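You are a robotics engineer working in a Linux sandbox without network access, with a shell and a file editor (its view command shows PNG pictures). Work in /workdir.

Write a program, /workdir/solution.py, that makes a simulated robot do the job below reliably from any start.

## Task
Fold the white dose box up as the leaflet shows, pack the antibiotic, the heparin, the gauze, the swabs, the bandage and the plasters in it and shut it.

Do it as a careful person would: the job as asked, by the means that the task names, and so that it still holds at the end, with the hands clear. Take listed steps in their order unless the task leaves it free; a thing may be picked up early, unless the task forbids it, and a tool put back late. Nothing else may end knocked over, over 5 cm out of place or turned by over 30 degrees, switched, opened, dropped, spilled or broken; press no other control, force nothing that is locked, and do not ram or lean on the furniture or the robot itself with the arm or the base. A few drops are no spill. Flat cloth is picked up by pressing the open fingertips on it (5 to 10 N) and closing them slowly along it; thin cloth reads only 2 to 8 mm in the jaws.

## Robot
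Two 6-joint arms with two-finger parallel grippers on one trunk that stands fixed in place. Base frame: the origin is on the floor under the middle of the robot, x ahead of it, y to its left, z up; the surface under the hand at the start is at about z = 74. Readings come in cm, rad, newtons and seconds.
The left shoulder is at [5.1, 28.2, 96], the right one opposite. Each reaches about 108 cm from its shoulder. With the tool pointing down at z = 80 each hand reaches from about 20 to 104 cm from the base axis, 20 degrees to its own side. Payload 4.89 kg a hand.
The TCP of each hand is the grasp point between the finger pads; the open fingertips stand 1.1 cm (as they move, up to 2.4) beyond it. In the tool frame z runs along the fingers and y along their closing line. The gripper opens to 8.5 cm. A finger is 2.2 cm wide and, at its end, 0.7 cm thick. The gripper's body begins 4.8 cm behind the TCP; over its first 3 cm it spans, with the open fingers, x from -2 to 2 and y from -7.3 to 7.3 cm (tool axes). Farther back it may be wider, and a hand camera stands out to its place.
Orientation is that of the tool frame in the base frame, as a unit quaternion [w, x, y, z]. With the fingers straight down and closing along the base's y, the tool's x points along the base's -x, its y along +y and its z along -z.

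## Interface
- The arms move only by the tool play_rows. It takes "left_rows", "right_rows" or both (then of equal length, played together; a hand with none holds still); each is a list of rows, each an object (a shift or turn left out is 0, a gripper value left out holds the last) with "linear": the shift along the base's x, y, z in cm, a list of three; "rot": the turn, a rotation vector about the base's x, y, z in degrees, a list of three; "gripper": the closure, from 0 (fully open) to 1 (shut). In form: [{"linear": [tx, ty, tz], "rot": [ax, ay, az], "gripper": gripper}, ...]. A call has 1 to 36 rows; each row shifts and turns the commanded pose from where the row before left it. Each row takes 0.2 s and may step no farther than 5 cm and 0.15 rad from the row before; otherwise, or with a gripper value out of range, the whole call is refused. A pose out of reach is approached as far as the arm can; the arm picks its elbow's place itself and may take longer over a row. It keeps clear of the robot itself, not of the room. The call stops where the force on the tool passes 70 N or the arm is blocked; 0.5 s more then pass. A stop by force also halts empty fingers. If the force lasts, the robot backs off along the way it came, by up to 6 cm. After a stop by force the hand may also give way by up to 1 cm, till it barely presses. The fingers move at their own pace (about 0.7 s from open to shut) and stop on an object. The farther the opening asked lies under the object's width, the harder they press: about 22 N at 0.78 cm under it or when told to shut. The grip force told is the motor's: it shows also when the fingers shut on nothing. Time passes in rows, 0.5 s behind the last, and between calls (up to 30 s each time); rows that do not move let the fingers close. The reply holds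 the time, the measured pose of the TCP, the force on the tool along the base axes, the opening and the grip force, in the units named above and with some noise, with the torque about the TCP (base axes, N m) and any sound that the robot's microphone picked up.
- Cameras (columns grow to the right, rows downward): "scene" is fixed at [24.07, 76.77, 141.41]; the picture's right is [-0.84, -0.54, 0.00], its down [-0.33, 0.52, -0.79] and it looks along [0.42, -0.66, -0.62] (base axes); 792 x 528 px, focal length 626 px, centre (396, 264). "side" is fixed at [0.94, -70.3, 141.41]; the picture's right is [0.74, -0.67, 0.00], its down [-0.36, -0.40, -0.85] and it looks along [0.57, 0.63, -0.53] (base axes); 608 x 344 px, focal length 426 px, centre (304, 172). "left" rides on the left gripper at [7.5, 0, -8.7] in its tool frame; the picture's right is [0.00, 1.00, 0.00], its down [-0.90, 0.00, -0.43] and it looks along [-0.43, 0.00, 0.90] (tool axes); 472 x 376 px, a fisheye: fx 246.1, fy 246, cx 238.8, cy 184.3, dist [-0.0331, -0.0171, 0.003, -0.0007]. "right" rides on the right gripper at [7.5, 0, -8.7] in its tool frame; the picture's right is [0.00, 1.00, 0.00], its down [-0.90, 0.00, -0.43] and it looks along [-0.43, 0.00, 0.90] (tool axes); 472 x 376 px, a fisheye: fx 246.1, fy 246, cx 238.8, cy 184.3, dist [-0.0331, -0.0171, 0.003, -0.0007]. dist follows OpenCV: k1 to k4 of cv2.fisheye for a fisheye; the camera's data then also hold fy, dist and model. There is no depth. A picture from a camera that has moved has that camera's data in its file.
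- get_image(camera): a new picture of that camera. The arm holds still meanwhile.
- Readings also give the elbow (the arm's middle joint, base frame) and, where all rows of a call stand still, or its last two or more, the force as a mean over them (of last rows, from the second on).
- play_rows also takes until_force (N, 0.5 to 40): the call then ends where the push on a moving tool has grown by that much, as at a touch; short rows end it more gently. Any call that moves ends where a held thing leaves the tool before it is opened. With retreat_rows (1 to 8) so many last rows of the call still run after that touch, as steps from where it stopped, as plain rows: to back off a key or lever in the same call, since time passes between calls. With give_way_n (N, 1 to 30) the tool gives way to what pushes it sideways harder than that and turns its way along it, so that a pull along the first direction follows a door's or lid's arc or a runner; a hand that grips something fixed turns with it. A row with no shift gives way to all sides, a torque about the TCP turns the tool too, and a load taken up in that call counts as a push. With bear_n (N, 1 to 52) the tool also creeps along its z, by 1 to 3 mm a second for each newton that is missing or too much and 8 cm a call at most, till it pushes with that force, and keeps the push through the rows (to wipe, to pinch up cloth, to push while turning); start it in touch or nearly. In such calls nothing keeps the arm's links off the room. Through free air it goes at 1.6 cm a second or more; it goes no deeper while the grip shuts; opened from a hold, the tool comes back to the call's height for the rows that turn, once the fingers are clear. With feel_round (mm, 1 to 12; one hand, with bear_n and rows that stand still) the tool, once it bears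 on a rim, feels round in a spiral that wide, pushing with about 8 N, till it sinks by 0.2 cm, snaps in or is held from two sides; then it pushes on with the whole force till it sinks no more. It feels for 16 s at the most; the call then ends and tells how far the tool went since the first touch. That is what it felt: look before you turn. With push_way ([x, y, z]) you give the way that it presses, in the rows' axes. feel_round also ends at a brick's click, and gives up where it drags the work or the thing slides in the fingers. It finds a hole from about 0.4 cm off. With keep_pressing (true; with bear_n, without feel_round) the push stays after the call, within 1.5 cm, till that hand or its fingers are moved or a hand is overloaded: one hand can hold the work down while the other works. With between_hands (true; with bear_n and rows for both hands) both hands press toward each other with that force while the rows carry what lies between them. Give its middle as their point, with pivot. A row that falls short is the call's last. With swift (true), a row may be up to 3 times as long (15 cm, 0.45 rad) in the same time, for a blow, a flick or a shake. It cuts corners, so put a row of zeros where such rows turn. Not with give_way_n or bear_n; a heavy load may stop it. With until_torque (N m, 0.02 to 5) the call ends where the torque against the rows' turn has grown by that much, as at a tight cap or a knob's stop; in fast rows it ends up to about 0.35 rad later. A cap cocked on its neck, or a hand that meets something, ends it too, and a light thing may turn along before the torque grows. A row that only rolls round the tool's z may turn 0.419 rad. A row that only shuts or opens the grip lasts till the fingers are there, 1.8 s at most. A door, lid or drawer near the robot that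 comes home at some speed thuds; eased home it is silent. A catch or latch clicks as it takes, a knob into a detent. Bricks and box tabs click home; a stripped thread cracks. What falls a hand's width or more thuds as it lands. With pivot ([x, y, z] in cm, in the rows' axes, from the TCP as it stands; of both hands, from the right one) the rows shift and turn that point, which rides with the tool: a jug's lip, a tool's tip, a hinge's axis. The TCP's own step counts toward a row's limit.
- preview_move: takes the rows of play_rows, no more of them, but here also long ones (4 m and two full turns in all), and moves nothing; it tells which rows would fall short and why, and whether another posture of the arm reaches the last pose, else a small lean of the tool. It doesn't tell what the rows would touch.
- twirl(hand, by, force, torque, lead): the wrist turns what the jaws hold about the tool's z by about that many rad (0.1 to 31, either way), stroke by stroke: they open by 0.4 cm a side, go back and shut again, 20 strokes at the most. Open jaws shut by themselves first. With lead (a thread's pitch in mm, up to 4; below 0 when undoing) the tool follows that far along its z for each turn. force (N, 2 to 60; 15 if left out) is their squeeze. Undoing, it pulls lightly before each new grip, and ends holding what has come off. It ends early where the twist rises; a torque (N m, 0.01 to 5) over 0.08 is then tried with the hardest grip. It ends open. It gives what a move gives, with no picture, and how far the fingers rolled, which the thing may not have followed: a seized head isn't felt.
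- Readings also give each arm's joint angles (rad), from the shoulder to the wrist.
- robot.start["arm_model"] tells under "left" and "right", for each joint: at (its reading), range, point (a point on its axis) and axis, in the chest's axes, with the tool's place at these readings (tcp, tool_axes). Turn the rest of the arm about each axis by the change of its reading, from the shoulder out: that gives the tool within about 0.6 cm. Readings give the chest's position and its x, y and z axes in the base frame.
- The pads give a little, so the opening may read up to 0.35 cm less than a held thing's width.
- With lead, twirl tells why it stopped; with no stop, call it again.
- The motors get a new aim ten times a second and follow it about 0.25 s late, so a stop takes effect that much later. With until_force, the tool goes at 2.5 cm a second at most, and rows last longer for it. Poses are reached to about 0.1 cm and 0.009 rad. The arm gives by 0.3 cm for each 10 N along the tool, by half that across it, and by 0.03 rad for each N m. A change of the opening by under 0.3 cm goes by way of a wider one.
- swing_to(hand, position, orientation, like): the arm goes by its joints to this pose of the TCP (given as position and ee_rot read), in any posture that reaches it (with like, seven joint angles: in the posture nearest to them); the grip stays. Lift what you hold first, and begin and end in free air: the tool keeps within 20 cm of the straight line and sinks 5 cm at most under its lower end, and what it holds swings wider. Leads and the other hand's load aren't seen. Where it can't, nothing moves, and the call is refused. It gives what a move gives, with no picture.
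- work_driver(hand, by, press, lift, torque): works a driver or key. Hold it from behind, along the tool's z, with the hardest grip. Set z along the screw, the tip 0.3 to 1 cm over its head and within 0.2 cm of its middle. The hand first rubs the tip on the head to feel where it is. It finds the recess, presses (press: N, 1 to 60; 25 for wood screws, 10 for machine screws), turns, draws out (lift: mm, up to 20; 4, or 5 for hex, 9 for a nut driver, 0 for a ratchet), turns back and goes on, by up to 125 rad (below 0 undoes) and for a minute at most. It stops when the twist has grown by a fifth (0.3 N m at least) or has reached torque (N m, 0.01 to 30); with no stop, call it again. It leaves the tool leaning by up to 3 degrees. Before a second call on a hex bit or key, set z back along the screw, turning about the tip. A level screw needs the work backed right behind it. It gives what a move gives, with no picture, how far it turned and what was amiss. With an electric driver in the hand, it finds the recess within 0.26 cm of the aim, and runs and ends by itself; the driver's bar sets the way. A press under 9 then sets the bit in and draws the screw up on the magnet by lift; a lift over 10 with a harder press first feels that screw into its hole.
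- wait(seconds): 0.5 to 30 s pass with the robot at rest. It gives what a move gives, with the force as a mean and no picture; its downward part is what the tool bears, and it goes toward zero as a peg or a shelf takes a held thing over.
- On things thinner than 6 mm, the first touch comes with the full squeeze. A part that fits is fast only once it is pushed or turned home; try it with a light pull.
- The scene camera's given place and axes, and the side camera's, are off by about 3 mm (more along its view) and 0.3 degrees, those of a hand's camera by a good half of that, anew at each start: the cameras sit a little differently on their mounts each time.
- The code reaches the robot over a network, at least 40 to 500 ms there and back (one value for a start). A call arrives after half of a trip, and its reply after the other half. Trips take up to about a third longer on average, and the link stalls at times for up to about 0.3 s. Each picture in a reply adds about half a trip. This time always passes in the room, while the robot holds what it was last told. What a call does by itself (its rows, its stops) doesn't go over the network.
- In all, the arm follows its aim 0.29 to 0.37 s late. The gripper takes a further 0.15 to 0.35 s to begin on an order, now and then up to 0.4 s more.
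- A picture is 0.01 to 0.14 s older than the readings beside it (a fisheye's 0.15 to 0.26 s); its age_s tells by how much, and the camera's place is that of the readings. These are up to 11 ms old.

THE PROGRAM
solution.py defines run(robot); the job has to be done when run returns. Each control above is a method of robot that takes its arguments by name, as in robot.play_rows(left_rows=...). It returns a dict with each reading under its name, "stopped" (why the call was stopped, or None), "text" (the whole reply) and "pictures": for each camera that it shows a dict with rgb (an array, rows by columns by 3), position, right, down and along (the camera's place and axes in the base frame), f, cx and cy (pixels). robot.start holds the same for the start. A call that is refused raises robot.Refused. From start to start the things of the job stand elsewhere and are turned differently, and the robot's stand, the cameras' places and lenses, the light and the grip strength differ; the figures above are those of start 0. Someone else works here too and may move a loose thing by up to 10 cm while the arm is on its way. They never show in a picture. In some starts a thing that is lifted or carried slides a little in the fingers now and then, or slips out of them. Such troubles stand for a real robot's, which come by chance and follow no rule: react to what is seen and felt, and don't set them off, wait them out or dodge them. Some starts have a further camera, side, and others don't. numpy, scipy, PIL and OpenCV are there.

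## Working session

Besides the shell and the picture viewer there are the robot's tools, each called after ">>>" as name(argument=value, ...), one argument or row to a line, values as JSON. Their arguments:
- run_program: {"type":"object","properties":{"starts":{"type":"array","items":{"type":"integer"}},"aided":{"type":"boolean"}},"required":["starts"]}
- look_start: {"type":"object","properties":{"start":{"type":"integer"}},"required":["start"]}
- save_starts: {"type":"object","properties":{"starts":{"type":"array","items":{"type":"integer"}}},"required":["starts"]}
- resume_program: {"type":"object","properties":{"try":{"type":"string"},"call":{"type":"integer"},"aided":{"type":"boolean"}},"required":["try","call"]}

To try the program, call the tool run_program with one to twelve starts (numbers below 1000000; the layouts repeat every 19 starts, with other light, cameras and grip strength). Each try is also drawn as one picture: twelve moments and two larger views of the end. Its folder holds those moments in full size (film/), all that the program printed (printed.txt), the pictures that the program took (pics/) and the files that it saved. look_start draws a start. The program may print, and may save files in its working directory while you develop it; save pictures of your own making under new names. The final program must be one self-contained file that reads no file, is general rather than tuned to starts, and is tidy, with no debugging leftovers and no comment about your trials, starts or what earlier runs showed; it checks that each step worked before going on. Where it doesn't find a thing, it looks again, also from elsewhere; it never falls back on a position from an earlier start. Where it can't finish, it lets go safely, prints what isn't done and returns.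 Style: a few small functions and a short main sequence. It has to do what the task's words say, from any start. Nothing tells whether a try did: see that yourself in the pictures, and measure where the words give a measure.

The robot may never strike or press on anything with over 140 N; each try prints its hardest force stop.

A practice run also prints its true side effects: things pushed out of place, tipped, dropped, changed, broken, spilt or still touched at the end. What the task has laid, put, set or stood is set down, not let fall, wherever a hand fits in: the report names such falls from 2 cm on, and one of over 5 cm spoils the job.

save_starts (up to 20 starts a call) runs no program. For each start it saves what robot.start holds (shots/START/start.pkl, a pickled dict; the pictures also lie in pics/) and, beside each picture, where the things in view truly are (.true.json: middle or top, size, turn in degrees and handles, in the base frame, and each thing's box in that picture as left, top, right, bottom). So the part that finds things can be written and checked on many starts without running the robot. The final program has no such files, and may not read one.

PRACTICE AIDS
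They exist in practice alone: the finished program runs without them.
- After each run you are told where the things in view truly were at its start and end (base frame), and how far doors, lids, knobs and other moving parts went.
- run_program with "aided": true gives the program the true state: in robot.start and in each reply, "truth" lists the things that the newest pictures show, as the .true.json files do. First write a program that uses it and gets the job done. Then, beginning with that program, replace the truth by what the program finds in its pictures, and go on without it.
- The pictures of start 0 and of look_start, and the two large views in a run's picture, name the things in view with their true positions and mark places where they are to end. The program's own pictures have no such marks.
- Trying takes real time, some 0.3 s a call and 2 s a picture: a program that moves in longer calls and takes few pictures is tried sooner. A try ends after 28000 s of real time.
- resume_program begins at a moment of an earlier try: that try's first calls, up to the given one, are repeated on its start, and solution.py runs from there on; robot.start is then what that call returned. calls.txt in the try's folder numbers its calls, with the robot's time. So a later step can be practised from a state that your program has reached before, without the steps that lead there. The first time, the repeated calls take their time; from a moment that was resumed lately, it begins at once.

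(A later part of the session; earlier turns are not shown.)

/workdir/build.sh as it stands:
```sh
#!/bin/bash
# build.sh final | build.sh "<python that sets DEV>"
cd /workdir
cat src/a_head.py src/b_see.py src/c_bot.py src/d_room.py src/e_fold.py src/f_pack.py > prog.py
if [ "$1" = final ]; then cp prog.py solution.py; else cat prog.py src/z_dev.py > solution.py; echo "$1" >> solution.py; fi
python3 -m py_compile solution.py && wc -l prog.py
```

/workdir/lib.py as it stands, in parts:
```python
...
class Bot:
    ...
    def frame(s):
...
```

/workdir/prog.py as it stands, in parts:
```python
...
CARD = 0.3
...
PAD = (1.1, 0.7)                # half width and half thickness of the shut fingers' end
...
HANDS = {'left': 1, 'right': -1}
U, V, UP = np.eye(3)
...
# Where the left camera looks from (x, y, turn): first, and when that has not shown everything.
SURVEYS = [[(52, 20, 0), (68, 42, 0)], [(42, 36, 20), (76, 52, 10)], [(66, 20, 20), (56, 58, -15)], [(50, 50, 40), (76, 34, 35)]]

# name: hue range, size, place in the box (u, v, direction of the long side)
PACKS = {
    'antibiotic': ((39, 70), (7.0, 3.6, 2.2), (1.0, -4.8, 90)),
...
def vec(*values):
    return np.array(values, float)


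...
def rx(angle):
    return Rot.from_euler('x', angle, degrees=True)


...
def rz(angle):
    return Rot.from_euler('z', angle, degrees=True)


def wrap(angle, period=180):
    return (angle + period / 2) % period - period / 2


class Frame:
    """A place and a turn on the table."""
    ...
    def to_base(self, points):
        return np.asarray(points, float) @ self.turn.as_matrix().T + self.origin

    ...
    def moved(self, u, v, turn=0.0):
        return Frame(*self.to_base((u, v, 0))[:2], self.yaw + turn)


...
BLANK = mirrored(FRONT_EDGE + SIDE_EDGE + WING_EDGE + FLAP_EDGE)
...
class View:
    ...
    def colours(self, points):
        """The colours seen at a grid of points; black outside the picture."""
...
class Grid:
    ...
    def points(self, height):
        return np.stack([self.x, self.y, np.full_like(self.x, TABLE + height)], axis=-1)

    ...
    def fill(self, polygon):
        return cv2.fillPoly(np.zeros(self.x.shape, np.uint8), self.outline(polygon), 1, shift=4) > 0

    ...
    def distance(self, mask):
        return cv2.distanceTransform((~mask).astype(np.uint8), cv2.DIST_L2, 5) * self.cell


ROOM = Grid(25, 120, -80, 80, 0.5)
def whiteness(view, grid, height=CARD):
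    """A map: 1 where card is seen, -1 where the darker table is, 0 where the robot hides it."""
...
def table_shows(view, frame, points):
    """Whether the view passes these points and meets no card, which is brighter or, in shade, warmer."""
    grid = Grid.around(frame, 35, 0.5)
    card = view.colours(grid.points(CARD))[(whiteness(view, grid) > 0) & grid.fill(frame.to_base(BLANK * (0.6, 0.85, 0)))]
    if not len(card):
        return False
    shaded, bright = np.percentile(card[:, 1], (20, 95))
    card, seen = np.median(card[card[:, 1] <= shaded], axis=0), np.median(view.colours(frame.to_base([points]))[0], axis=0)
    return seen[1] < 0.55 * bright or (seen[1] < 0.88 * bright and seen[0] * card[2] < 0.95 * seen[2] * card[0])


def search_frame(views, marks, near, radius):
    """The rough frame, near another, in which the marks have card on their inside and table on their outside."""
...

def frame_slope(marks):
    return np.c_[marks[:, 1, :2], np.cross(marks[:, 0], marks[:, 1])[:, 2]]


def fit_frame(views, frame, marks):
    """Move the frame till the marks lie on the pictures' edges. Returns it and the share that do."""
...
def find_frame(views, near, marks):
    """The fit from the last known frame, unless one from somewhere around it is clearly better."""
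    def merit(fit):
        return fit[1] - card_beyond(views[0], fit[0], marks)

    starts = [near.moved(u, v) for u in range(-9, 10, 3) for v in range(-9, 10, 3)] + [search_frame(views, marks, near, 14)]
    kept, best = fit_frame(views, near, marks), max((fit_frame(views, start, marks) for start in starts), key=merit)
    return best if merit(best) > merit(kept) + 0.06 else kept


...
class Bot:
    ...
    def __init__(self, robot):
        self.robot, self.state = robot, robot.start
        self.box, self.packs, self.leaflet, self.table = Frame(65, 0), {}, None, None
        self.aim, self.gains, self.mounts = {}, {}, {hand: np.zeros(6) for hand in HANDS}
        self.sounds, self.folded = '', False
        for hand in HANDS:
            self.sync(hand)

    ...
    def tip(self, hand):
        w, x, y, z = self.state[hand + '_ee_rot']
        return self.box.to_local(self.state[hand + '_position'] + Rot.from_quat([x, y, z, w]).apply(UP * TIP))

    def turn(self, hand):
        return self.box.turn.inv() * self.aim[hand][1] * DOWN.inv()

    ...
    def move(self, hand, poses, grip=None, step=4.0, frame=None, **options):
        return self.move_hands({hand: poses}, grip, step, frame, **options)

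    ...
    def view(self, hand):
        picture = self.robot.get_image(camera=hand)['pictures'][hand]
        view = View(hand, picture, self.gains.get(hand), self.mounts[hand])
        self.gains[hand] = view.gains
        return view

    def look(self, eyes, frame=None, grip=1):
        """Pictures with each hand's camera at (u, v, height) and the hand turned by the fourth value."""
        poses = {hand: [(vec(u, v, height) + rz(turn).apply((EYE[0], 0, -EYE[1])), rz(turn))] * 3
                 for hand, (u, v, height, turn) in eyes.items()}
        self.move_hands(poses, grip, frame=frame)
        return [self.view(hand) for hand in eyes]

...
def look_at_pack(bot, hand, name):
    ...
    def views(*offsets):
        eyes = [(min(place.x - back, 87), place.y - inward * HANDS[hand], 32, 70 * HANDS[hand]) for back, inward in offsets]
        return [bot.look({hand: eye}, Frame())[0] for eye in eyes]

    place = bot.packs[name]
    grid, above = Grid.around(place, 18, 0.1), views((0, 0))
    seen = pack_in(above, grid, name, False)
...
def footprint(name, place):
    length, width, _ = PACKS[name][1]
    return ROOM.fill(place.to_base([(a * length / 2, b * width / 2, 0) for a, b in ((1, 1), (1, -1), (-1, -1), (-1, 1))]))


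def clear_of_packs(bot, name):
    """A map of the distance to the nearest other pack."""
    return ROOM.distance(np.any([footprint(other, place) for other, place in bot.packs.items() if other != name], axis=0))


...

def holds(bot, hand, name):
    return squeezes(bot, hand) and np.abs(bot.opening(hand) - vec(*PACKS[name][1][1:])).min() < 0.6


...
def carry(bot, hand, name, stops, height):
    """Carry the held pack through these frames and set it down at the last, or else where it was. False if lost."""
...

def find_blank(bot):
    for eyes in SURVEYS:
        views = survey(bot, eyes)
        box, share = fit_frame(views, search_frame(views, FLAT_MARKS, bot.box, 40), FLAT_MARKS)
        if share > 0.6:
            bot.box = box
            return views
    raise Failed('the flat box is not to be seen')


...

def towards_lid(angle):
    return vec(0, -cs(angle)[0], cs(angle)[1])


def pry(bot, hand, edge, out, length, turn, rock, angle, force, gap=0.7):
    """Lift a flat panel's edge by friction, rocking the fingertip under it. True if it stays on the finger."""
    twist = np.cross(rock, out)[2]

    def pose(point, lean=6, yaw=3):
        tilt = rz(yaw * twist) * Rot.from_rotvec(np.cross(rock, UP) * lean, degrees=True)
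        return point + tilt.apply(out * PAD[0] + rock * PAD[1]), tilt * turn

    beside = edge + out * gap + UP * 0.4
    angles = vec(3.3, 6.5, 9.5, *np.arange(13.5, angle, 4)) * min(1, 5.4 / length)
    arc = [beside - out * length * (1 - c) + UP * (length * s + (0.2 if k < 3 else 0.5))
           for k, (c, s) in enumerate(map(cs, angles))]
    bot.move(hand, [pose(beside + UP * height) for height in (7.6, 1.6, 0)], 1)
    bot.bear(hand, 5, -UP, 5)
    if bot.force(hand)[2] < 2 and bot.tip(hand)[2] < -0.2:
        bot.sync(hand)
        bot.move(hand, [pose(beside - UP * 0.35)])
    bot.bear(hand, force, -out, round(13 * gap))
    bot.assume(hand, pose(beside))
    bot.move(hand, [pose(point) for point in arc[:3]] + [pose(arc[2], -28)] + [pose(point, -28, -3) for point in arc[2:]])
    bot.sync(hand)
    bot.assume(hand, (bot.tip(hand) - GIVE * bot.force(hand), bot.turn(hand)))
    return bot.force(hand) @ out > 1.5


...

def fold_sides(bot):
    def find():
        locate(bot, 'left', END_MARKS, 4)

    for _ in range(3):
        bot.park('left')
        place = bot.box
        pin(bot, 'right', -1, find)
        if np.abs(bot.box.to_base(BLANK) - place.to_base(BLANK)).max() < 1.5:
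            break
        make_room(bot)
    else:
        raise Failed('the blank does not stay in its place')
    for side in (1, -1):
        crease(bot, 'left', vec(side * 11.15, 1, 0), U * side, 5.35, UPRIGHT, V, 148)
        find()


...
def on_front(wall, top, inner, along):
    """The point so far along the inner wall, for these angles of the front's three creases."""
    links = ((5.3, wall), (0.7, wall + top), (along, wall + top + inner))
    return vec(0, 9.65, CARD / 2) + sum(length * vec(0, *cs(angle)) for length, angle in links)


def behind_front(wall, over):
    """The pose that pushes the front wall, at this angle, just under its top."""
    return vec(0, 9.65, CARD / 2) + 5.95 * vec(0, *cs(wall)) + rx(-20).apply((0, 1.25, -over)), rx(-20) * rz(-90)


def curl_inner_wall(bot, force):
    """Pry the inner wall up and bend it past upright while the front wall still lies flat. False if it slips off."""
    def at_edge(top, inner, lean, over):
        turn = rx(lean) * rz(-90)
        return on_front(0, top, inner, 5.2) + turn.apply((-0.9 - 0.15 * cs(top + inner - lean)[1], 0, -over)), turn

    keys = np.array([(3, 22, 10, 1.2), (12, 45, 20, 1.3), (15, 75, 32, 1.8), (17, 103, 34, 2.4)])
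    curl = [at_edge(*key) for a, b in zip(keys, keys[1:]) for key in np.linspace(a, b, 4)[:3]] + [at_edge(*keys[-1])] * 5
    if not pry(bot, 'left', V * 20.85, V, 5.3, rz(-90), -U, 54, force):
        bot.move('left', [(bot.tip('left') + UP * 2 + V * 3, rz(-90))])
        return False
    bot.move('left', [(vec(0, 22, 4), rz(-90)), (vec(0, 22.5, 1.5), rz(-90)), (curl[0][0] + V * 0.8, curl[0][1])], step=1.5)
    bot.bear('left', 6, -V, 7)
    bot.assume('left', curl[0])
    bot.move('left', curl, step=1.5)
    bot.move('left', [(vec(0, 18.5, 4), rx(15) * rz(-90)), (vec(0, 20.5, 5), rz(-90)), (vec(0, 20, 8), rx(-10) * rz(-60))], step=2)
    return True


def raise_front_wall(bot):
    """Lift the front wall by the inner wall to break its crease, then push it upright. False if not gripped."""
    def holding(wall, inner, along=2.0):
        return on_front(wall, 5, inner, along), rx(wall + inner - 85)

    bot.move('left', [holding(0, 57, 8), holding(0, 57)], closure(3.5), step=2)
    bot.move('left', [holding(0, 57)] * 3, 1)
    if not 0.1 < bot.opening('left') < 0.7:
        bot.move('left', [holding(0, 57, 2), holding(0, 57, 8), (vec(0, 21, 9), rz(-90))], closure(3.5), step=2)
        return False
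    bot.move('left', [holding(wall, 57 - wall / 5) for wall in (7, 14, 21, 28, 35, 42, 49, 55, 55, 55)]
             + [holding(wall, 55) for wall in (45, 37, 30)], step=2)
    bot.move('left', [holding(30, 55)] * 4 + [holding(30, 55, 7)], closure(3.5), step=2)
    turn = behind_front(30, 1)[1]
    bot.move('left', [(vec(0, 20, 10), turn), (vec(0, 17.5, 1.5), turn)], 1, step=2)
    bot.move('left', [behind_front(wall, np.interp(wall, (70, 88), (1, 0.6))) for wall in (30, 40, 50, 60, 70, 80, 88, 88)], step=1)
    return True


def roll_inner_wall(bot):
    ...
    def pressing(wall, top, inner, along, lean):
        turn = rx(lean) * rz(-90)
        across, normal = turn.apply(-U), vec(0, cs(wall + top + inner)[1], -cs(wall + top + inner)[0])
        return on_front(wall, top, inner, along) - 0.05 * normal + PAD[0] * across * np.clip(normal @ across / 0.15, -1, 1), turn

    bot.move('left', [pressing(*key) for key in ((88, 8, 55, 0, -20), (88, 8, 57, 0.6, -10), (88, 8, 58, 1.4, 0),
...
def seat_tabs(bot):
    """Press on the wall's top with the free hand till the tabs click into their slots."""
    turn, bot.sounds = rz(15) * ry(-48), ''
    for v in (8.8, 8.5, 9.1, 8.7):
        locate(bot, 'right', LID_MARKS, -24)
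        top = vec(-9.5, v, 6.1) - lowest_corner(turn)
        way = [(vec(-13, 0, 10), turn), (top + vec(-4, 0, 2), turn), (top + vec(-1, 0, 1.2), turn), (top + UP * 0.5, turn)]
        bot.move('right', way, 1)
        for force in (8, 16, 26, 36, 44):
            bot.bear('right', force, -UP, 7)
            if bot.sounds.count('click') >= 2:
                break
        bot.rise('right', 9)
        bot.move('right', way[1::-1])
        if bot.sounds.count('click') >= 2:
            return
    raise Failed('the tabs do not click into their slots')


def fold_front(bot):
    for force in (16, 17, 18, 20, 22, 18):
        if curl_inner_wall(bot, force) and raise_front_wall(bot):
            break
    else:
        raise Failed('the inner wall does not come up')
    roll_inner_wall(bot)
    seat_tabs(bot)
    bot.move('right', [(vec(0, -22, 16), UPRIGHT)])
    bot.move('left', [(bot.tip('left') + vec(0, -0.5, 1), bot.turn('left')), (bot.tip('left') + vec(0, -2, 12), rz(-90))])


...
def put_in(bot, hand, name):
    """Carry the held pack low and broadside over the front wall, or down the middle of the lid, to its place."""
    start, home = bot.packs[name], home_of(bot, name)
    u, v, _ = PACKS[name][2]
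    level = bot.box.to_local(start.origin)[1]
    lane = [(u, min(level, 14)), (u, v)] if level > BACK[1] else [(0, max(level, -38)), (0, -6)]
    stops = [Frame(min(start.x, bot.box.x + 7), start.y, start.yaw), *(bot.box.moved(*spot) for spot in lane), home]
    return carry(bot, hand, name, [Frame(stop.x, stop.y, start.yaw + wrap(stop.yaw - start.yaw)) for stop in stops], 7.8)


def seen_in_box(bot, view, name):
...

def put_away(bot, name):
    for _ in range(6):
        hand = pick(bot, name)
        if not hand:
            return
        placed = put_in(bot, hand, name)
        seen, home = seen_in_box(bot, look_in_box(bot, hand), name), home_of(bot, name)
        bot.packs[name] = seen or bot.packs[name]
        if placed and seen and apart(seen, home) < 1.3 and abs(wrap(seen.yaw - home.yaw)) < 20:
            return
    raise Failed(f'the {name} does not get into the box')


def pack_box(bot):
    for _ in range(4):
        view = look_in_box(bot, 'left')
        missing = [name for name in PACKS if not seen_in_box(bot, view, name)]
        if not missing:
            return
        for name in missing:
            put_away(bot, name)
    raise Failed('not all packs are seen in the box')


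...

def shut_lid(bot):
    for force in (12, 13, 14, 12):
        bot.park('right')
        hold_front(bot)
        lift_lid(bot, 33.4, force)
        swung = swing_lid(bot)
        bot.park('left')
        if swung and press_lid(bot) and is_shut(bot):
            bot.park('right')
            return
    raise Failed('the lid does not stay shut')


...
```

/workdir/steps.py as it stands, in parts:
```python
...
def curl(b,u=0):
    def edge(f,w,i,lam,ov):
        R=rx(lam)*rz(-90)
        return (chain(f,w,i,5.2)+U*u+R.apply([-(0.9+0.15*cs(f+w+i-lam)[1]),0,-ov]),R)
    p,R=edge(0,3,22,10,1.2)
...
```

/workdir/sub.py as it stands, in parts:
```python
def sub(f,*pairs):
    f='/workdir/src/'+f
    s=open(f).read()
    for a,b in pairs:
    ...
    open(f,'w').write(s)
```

View /workdir/runs/058_start16/film.png

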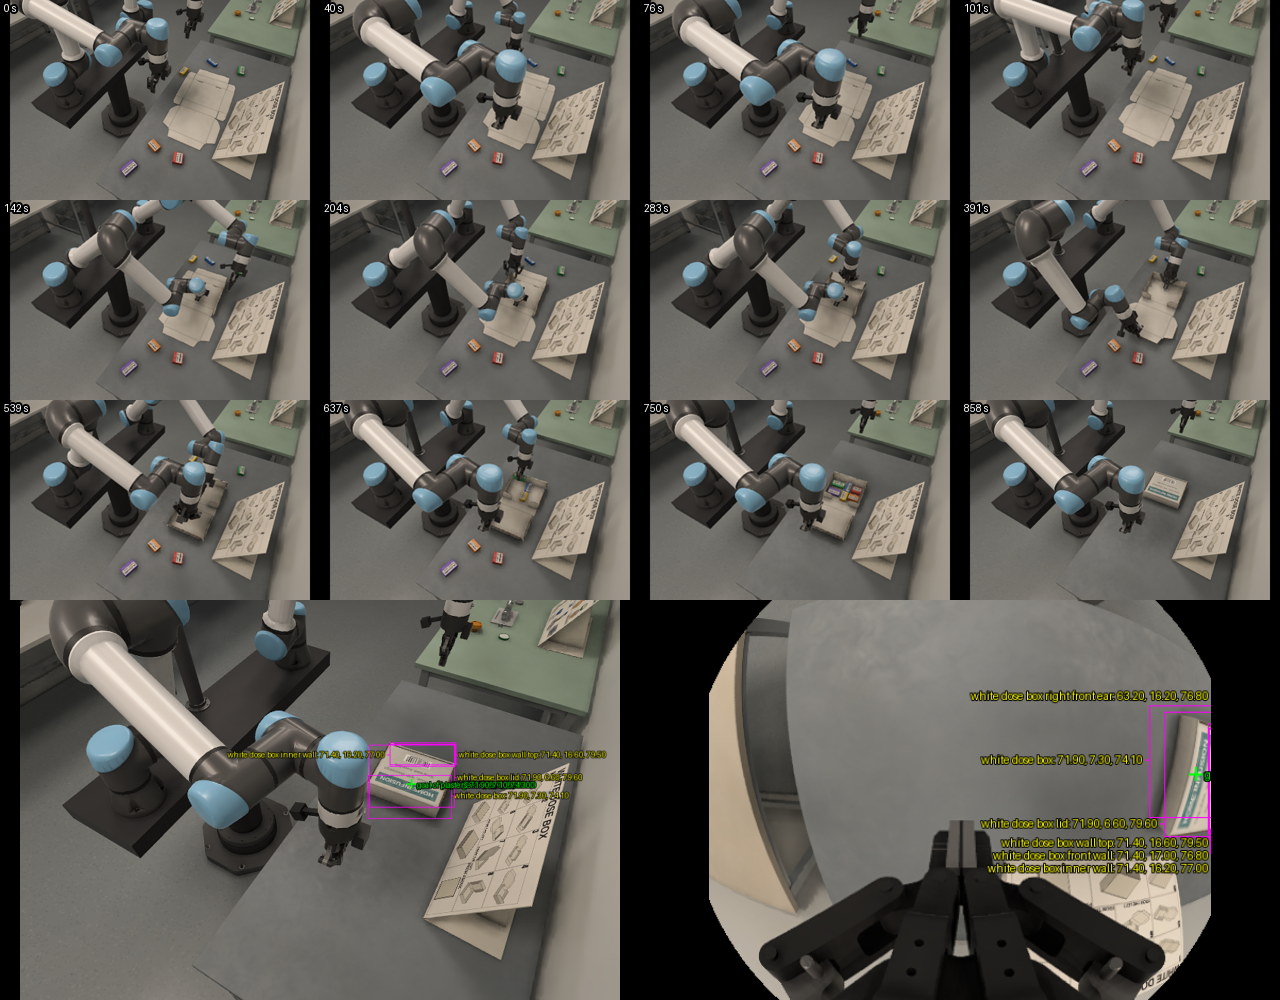

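```bash
cd /workdir; ls; ls v | head -50
```

```text
C.sh
L.sh
S.sh
__pycache__
build.sh
dev.py
exp.py
k2.py
k3.py
k4.py
k5.py
k6.py
kin.py
last.sh
lib.py
m2.py
m3.py
maps.py
mock.py
mont.py
pics
prog.py
runs
shots
solution.py
src
src_046
src_051
src_058
start0
steps.py
sub.py
t1.py
t10.py
t11.py
t12.py
t13.py
t2.py
t3.py
t4.py
t5.py
t6.py
t7.py
t8.py
t9.py
v
vw.py
a.png
b.png
```

```bash
cd /workdir && ./build.sh final && awk 'length>120 {print FILENAME":"FNR": "length}' src/[a-f]_*.py; python3 -m pyflakes solution.py 2>&1 | head; grep -n "#" solution.py | grep -v '^[0-9]*:# ---' ; python3 - <<'P'
import ast,re
s=open('/workdir/solution.py').read()
t=ast.parse(s)
names=[n.name for n in ast.walk(t) if isinstance(n,(ast.FunctionDef,ast.ClassDef))]
for n in t.body:
    if isinstance(n,ast.Assign):
        for g in n.targets:
            names+= [x.id for x in ast.walk(g) if isinstance(x,ast.Name)]
print('unused:',[n for n in names if len(re.findall(r'\b'+n+r'\b',s))<2])
print(sorted(((n.end_lineno-n.lineno+1,n.name) for n in ast.walk(t) if isinstance(n,ast.FunctionDef)),reverse=True)[:15], len([n for n in ast.walk(t) if isinstance(n,ast.FunctionDef)]))
P
```

```text
1253 prog.py
src/a_head.py:37: 129
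src/b_see.py:82: 122
src/b_see.py:86: 123
src/b_see.py:154: 124
src/d_room.py:35: 124
src/d_room.py:70: 122
src/d_room.py:75: 122
src/e_fold.py:38: 122
src/e_fold.py:142: 121
src/e_fold.py:146: 124
src/e_fold.py:150: 131
src/e_fold.py:169: 132
src/e_fold.py:178: 129
src/e_fold.py:202: 123
src/e_fold.py:224: 122
src/f_pack.py:10: 121
python3.13: No module named pyflakes
14:TIP = 2.4                       # from the TCP to the end of the shut fingers
15:PAD = (1.1, 0.7)                # half width and half thickness of the shut fingers' end
17:GIVE = 0.02                     # how far an arm yields to each newton
18:EYE = (7.5, 11.1)               # the hand camera: beside the fingers, above their end
21:BACK = np.array([0, -9.65, CARD / 2])       # on the crease between the floor and the back wall
24:# Half of the flat blank's outline (u > 0), panel by panel, from the front to the lid's flap.
30:# The line on which card stands up once the box is folded and its lid lies open.
33:# Half of the room that the blank and the fingers need on the table.
36:# Where the left camera looks from (x, y, turn): first, and when that has not shown everything.
39:# name: hue range, size, place in the box (u, v, direction of the long side)
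unused: []
[(23, 'pry'), (21, 'roll_inner_wall'), (19, 'slide'), (19, 'make_room'), (19, 'crease'), (18, 'drag_blank'), (17, 'seat_tabs'), (17, 'raise_front_wall'), (17, 'raise_back_wall'), (17, 'curl_inner_wall'), (16, 'sight_pack'), (16, 'pick'), (16, 'look_at_pack'), (16, 'grip'), (16, 'fold_sides')] 138
```

```bash
cd /workdir && cat sub.py && cp prog.py /tmp/prog_before.py && python3 - <<'P'
from sub import sub
sub('a_head.py',
("""SURVEYS = [[(52, 20, 0), (68, 42, 0)], [(42, 36, 20), (76, 52, 10)], [(66, 20, 20), (56, 58, -15)], [(50, 50, 40), (76, 34, 35)]]
""","""SURVEYS = [[(52, 20, 0), (68, 42, 0)], [(42, 36, 20), (76, 52, 10)],
           [(66, 20, 20), (56, 58, -15)], [(50, 50, 40), (76, 34, 35)]]
AHEAD = (65, 0)                 # the middle of the area that is searched for the blank
"""))
sub('b_see.py',
("""    card = view.colours(grid.points(CARD))[(whiteness(view, grid) > 0) & grid.fill(frame.to_base(BLANK * (0.6, 0.85, 0)))]
""","""    middle = grid.fill(frame.to_base(BLANK * (0.6, 0.85, 0)))
    card = view.colours(grid.points(CARD))[(whiteness(view, grid) > 0) & middle]
"""),
("""    card, seen = np.median(card[card[:, 1] <= shaded], axis=0), np.median(view.colours(frame.to_base([points]))[0], axis=0)
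""","""    card = np.median(card[card[:, 1] <= shaded], axis=0)
    seen = np.median(view.colours(frame.to_base([points]))[0], axis=0)
"""),
("""    starts = [near.moved(u, v) for u in range(-9, 10, 3) for v in range(-9, 10, 3)] + [search_frame(views, marks, near, 14)]
    kept, best = fit_frame(views, near, marks), max((fit_frame(views, start, marks) for start in starts), key=merit)
""","""    guesses = [near.moved(u, v) for u, v in product(range(-9, 10, 3), repeat=2)]
    guesses.append(search_frame(views, marks, near, 14))
    kept, best = fit_frame(views, near, marks), max((fit_frame(views, guess, marks) for guess in guesses), key=merit)
"""),
("""def frame_slope(marks):
""","""def frame_slope(marks):
    \"\"\"How far each mark goes outward as its frame shifts along U or V or turns.\"\"\"
"""))
sub('c_bot.py',
("self.box, self.packs, self.leaflet, self.table = Frame(65, 0), {}, None, None","self.box, self.packs, self.leaflet, self.table = Frame(*AHEAD), {}, None, None"))
sub('d_room.py',
("""        eyes = [(min(place.x - back, 87), place.y - inward * HANDS[hand], 32, 70 * HANDS[hand]) for back, inward in offsets]
        return [bot.look({hand: eye}, Frame())[0] for eye in eyes]

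    place = bot.packs[name]
""","""        eyes = [(min(place.x - back, 87), place.y - inward * side, 32, 70 * side) for back, inward in offsets]
        return [bot.look({hand: eye}, Frame())[0] for eye in eyes]

    place, side = bot.packs[name], HANDS[hand]
"""),
("""    return ROOM.fill(place.to_base([(a * length / 2, b * width / 2, 0) for a, b in ((1, 1), (1, -1), (-1, -1), (-1, 1))]))
""","""    corners = [(a * length / 2, b * width / 2, 0) for a, b in ((1, 1), (1, -1), (-1, -1), (-1, 1))]
    return ROOM.fill(place.to_base(corners))
"""),
("""    return ROOM.distance(np.any([footprint(other, place) for other, place in bot.packs.items() if other != name], axis=0))
""","""    others = [footprint(other, place) for other, place in bot.packs.items() if other != name]
    return ROOM.distance(np.any(others, axis=0))
"""),
("""def find_blank(bot):
""","""def find_blank(bot):
    \"\"\"Find the flat box, looking again from other places if need be. Returns the pictures.\"\"\"
"""),
("""def holds(bot, hand, name):
""","""def holds(bot, hand, name):
    \"\"\"Whether the fingers squeeze something as wide or as thick as the pack.\"\"\"
"""))
sub('e_fold.py',
("""    bot.move(hand, [pose(point) for point in arc[:3]] + [pose(arc[2], -28)] + [pose(point, -28, -3) for point in arc[2:]])
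""","""    rocked = [pose(arc[2], -28)] + [pose(point, -28, -3) for point in arc[2:]]
    bot.move(hand, [pose(point) for point in arc[:3]] + rocked)
"""),
("""    curl = [at_edge(*key) for a, b in zip(keys, keys[1:]) for key in np.linspace(a, b, 4)[:3]] + [at_edge(*keys[-1])] * 5
    if not pry(bot, 'left', V * 20.85, V, 5.3, rz(-90), -U, 54, force):
        bot.move('left', [(bot.tip('left') + UP * 2 + V * 3, rz(-90))])
        return False
    bot.move('left', [(vec(0, 22, 4), rz(-90)), (vec(0, 22.5, 1.5), rz(-90)), (curl[0][0] + V * 0.8, curl[0][1])], step=1.5)
""","""    curl = [at_edge(*key) for a, b in zip(keys, keys[1:]) for key in np.linspace(a, b, 4)[:3]]
    curl += [at_edge(*keys[-1])] * 5
    if not pry(bot, 'left', V * 20.85, V, 5.3, rz(-90), -U, 54, force):
        bot.move('left', [(bot.tip('left') + UP * 2 + V * 3, rz(-90))])
        return False
    way_in = [(vec(0, 22, 4), rz(-90)), (vec(0, 22.5, 1.5), rz(-90)), (curl[0][0] + V * 0.8, curl[0][1])]
    bot.move('left', way_in, step=1.5)
"""),
("""    bot.move('left', [(vec(0, 18.5, 4), rx(15) * rz(-90)), (vec(0, 20.5, 5), rz(-90)), (vec(0, 20, 8), rx(-10) * rz(-60))], step=2)
""","""    way_out = [(vec(0, 18.5, 4), rx(15) * rz(-90)), (vec(0, 20.5, 5), rz(-90)), (vec(0, 20, 8), rx(-10) * rz(-60))]
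    bot.move('left', way_out, step=2)
"""),
("""    bot.move('left', [behind_front(wall, np.interp(wall, (70, 88), (1, 0.6))) for wall in (30, 40, 50, 60, 70, 80, 88, 88)], step=1)
""","""    pushing = [behind_front(wall, np.interp(wall, (70, 88), (1, 0.6))) for wall in (30, 40, 50, 60, 70, 80, 88, 88)]
    bot.move('left', pushing, step=1)
"""),
("""        return on_front(wall, top, inner, along) - 0.05 * normal + PAD[0] * across * np.clip(normal @ across / 0.15, -1, 1), turn
""","""        corner = PAD[0] * across * np.clip(normal @ across / 0.15, -1, 1)
        return on_front(wall, top, inner, along) - 0.05 * normal + corner, turn
"""),
("""        way = [(vec(-13, 0, 10), turn), (top + vec(-4, 0, 2), turn), (top + vec(-1, 0, 1.2), turn), (top + UP * 0.5, turn)]
""","""        way = [(point, turn) for point in (vec(-13, 0, 10), top + vec(-4, 0, 2), top + vec(-1, 0, 1.2), top + UP * 0.5)]
"""),
("""    bot.move('left', [(bot.tip('left') + vec(0, -0.5, 1), bot.turn('left')), (bot.tip('left') + vec(0, -2, 12), rz(-90))])
""","""    tip = bot.tip('left')
    bot.move('left', [(tip + vec(0, -0.5, 1), bot.turn('left')), (tip + vec(0, -2, 12), rz(-90))])
"""),
("""def fold_sides(bot):
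""","""def fold_sides(bot):
    \"\"\"Hold the floor down with the right hand and stand both side walls up with the left.\"\"\"
"""),
("""def fold_front(bot):
""","""def fold_front(bot):
    \"\"\"Stand the front wall up, roll its inner wall in and lock that with its tabs.\"\"\"
"""),
("""def towards_lid(angle):
""","""def towards_lid(angle):
    \"\"\"The direction of a panel behind the floor that has been raised by this angle.\"\"\"
"""))
sub('f_pack.py',
("""    stops = [Frame(min(start.x, bot.box.x + 7), start.y, start.yaw), *(bot.box.moved(*spot) for spot in lane), home]
    return carry(bot, hand, name, [Frame(stop.x, stop.y, start.yaw + wrap(stop.yaw - start.yaw)) for stop in stops], 7.8)
""","""    stops = [Frame(min(start.x, bot.box.x + 7), start.y, start.yaw), *(bot.box.moved(*spot) for spot in lane), home]
    stops = [Frame(stop.x, stop.y, start.yaw + wrap(stop.yaw - start.yaw)) for stop in stops]
    return carry(bot, hand, name, stops, 7.8)
"""),
("""def put_away(bot, name):
""","""def put_away(bot, name):
    \"\"\"Put the pack in the box, and again if it has slipped or is not seen at its place.\"\"\"
"""),
("""def pack_box(bot):
""","""def pack_box(bot):
    \"\"\"Put packs away till one picture shows all of them in the box.\"\"\"
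"""),
("""def shut_lid(bot):
""","""def shut_lid(bot):
    \"\"\"Raise the lid and push it over, while the left hand holds the box and guides the flap in.\"\"\"
"""))
P
./build.sh final && awk 'length>120 {print FILENAME":"FNR": "length}' src/[a-f]_*.py; cat m3.py | head -40
```

```text
def sub(f,*pairs):
    f='/workdir/src/'+f
    s=open(f).read()
    for a,b in pairs:
        assert s.count(a)==1,(a,s.count(a)); s=s.replace(a,b)
    open(f,'w').write(s)
1277 prog.py
import mock
from mock import *
for box in ((71,7,-2),(62,-1,2),(66,13,3),(55,5,0)):
    dry(box,[fold_back_ears,raise_back_wall,crease_lid,pack_box,shut_lid],3.5)
```

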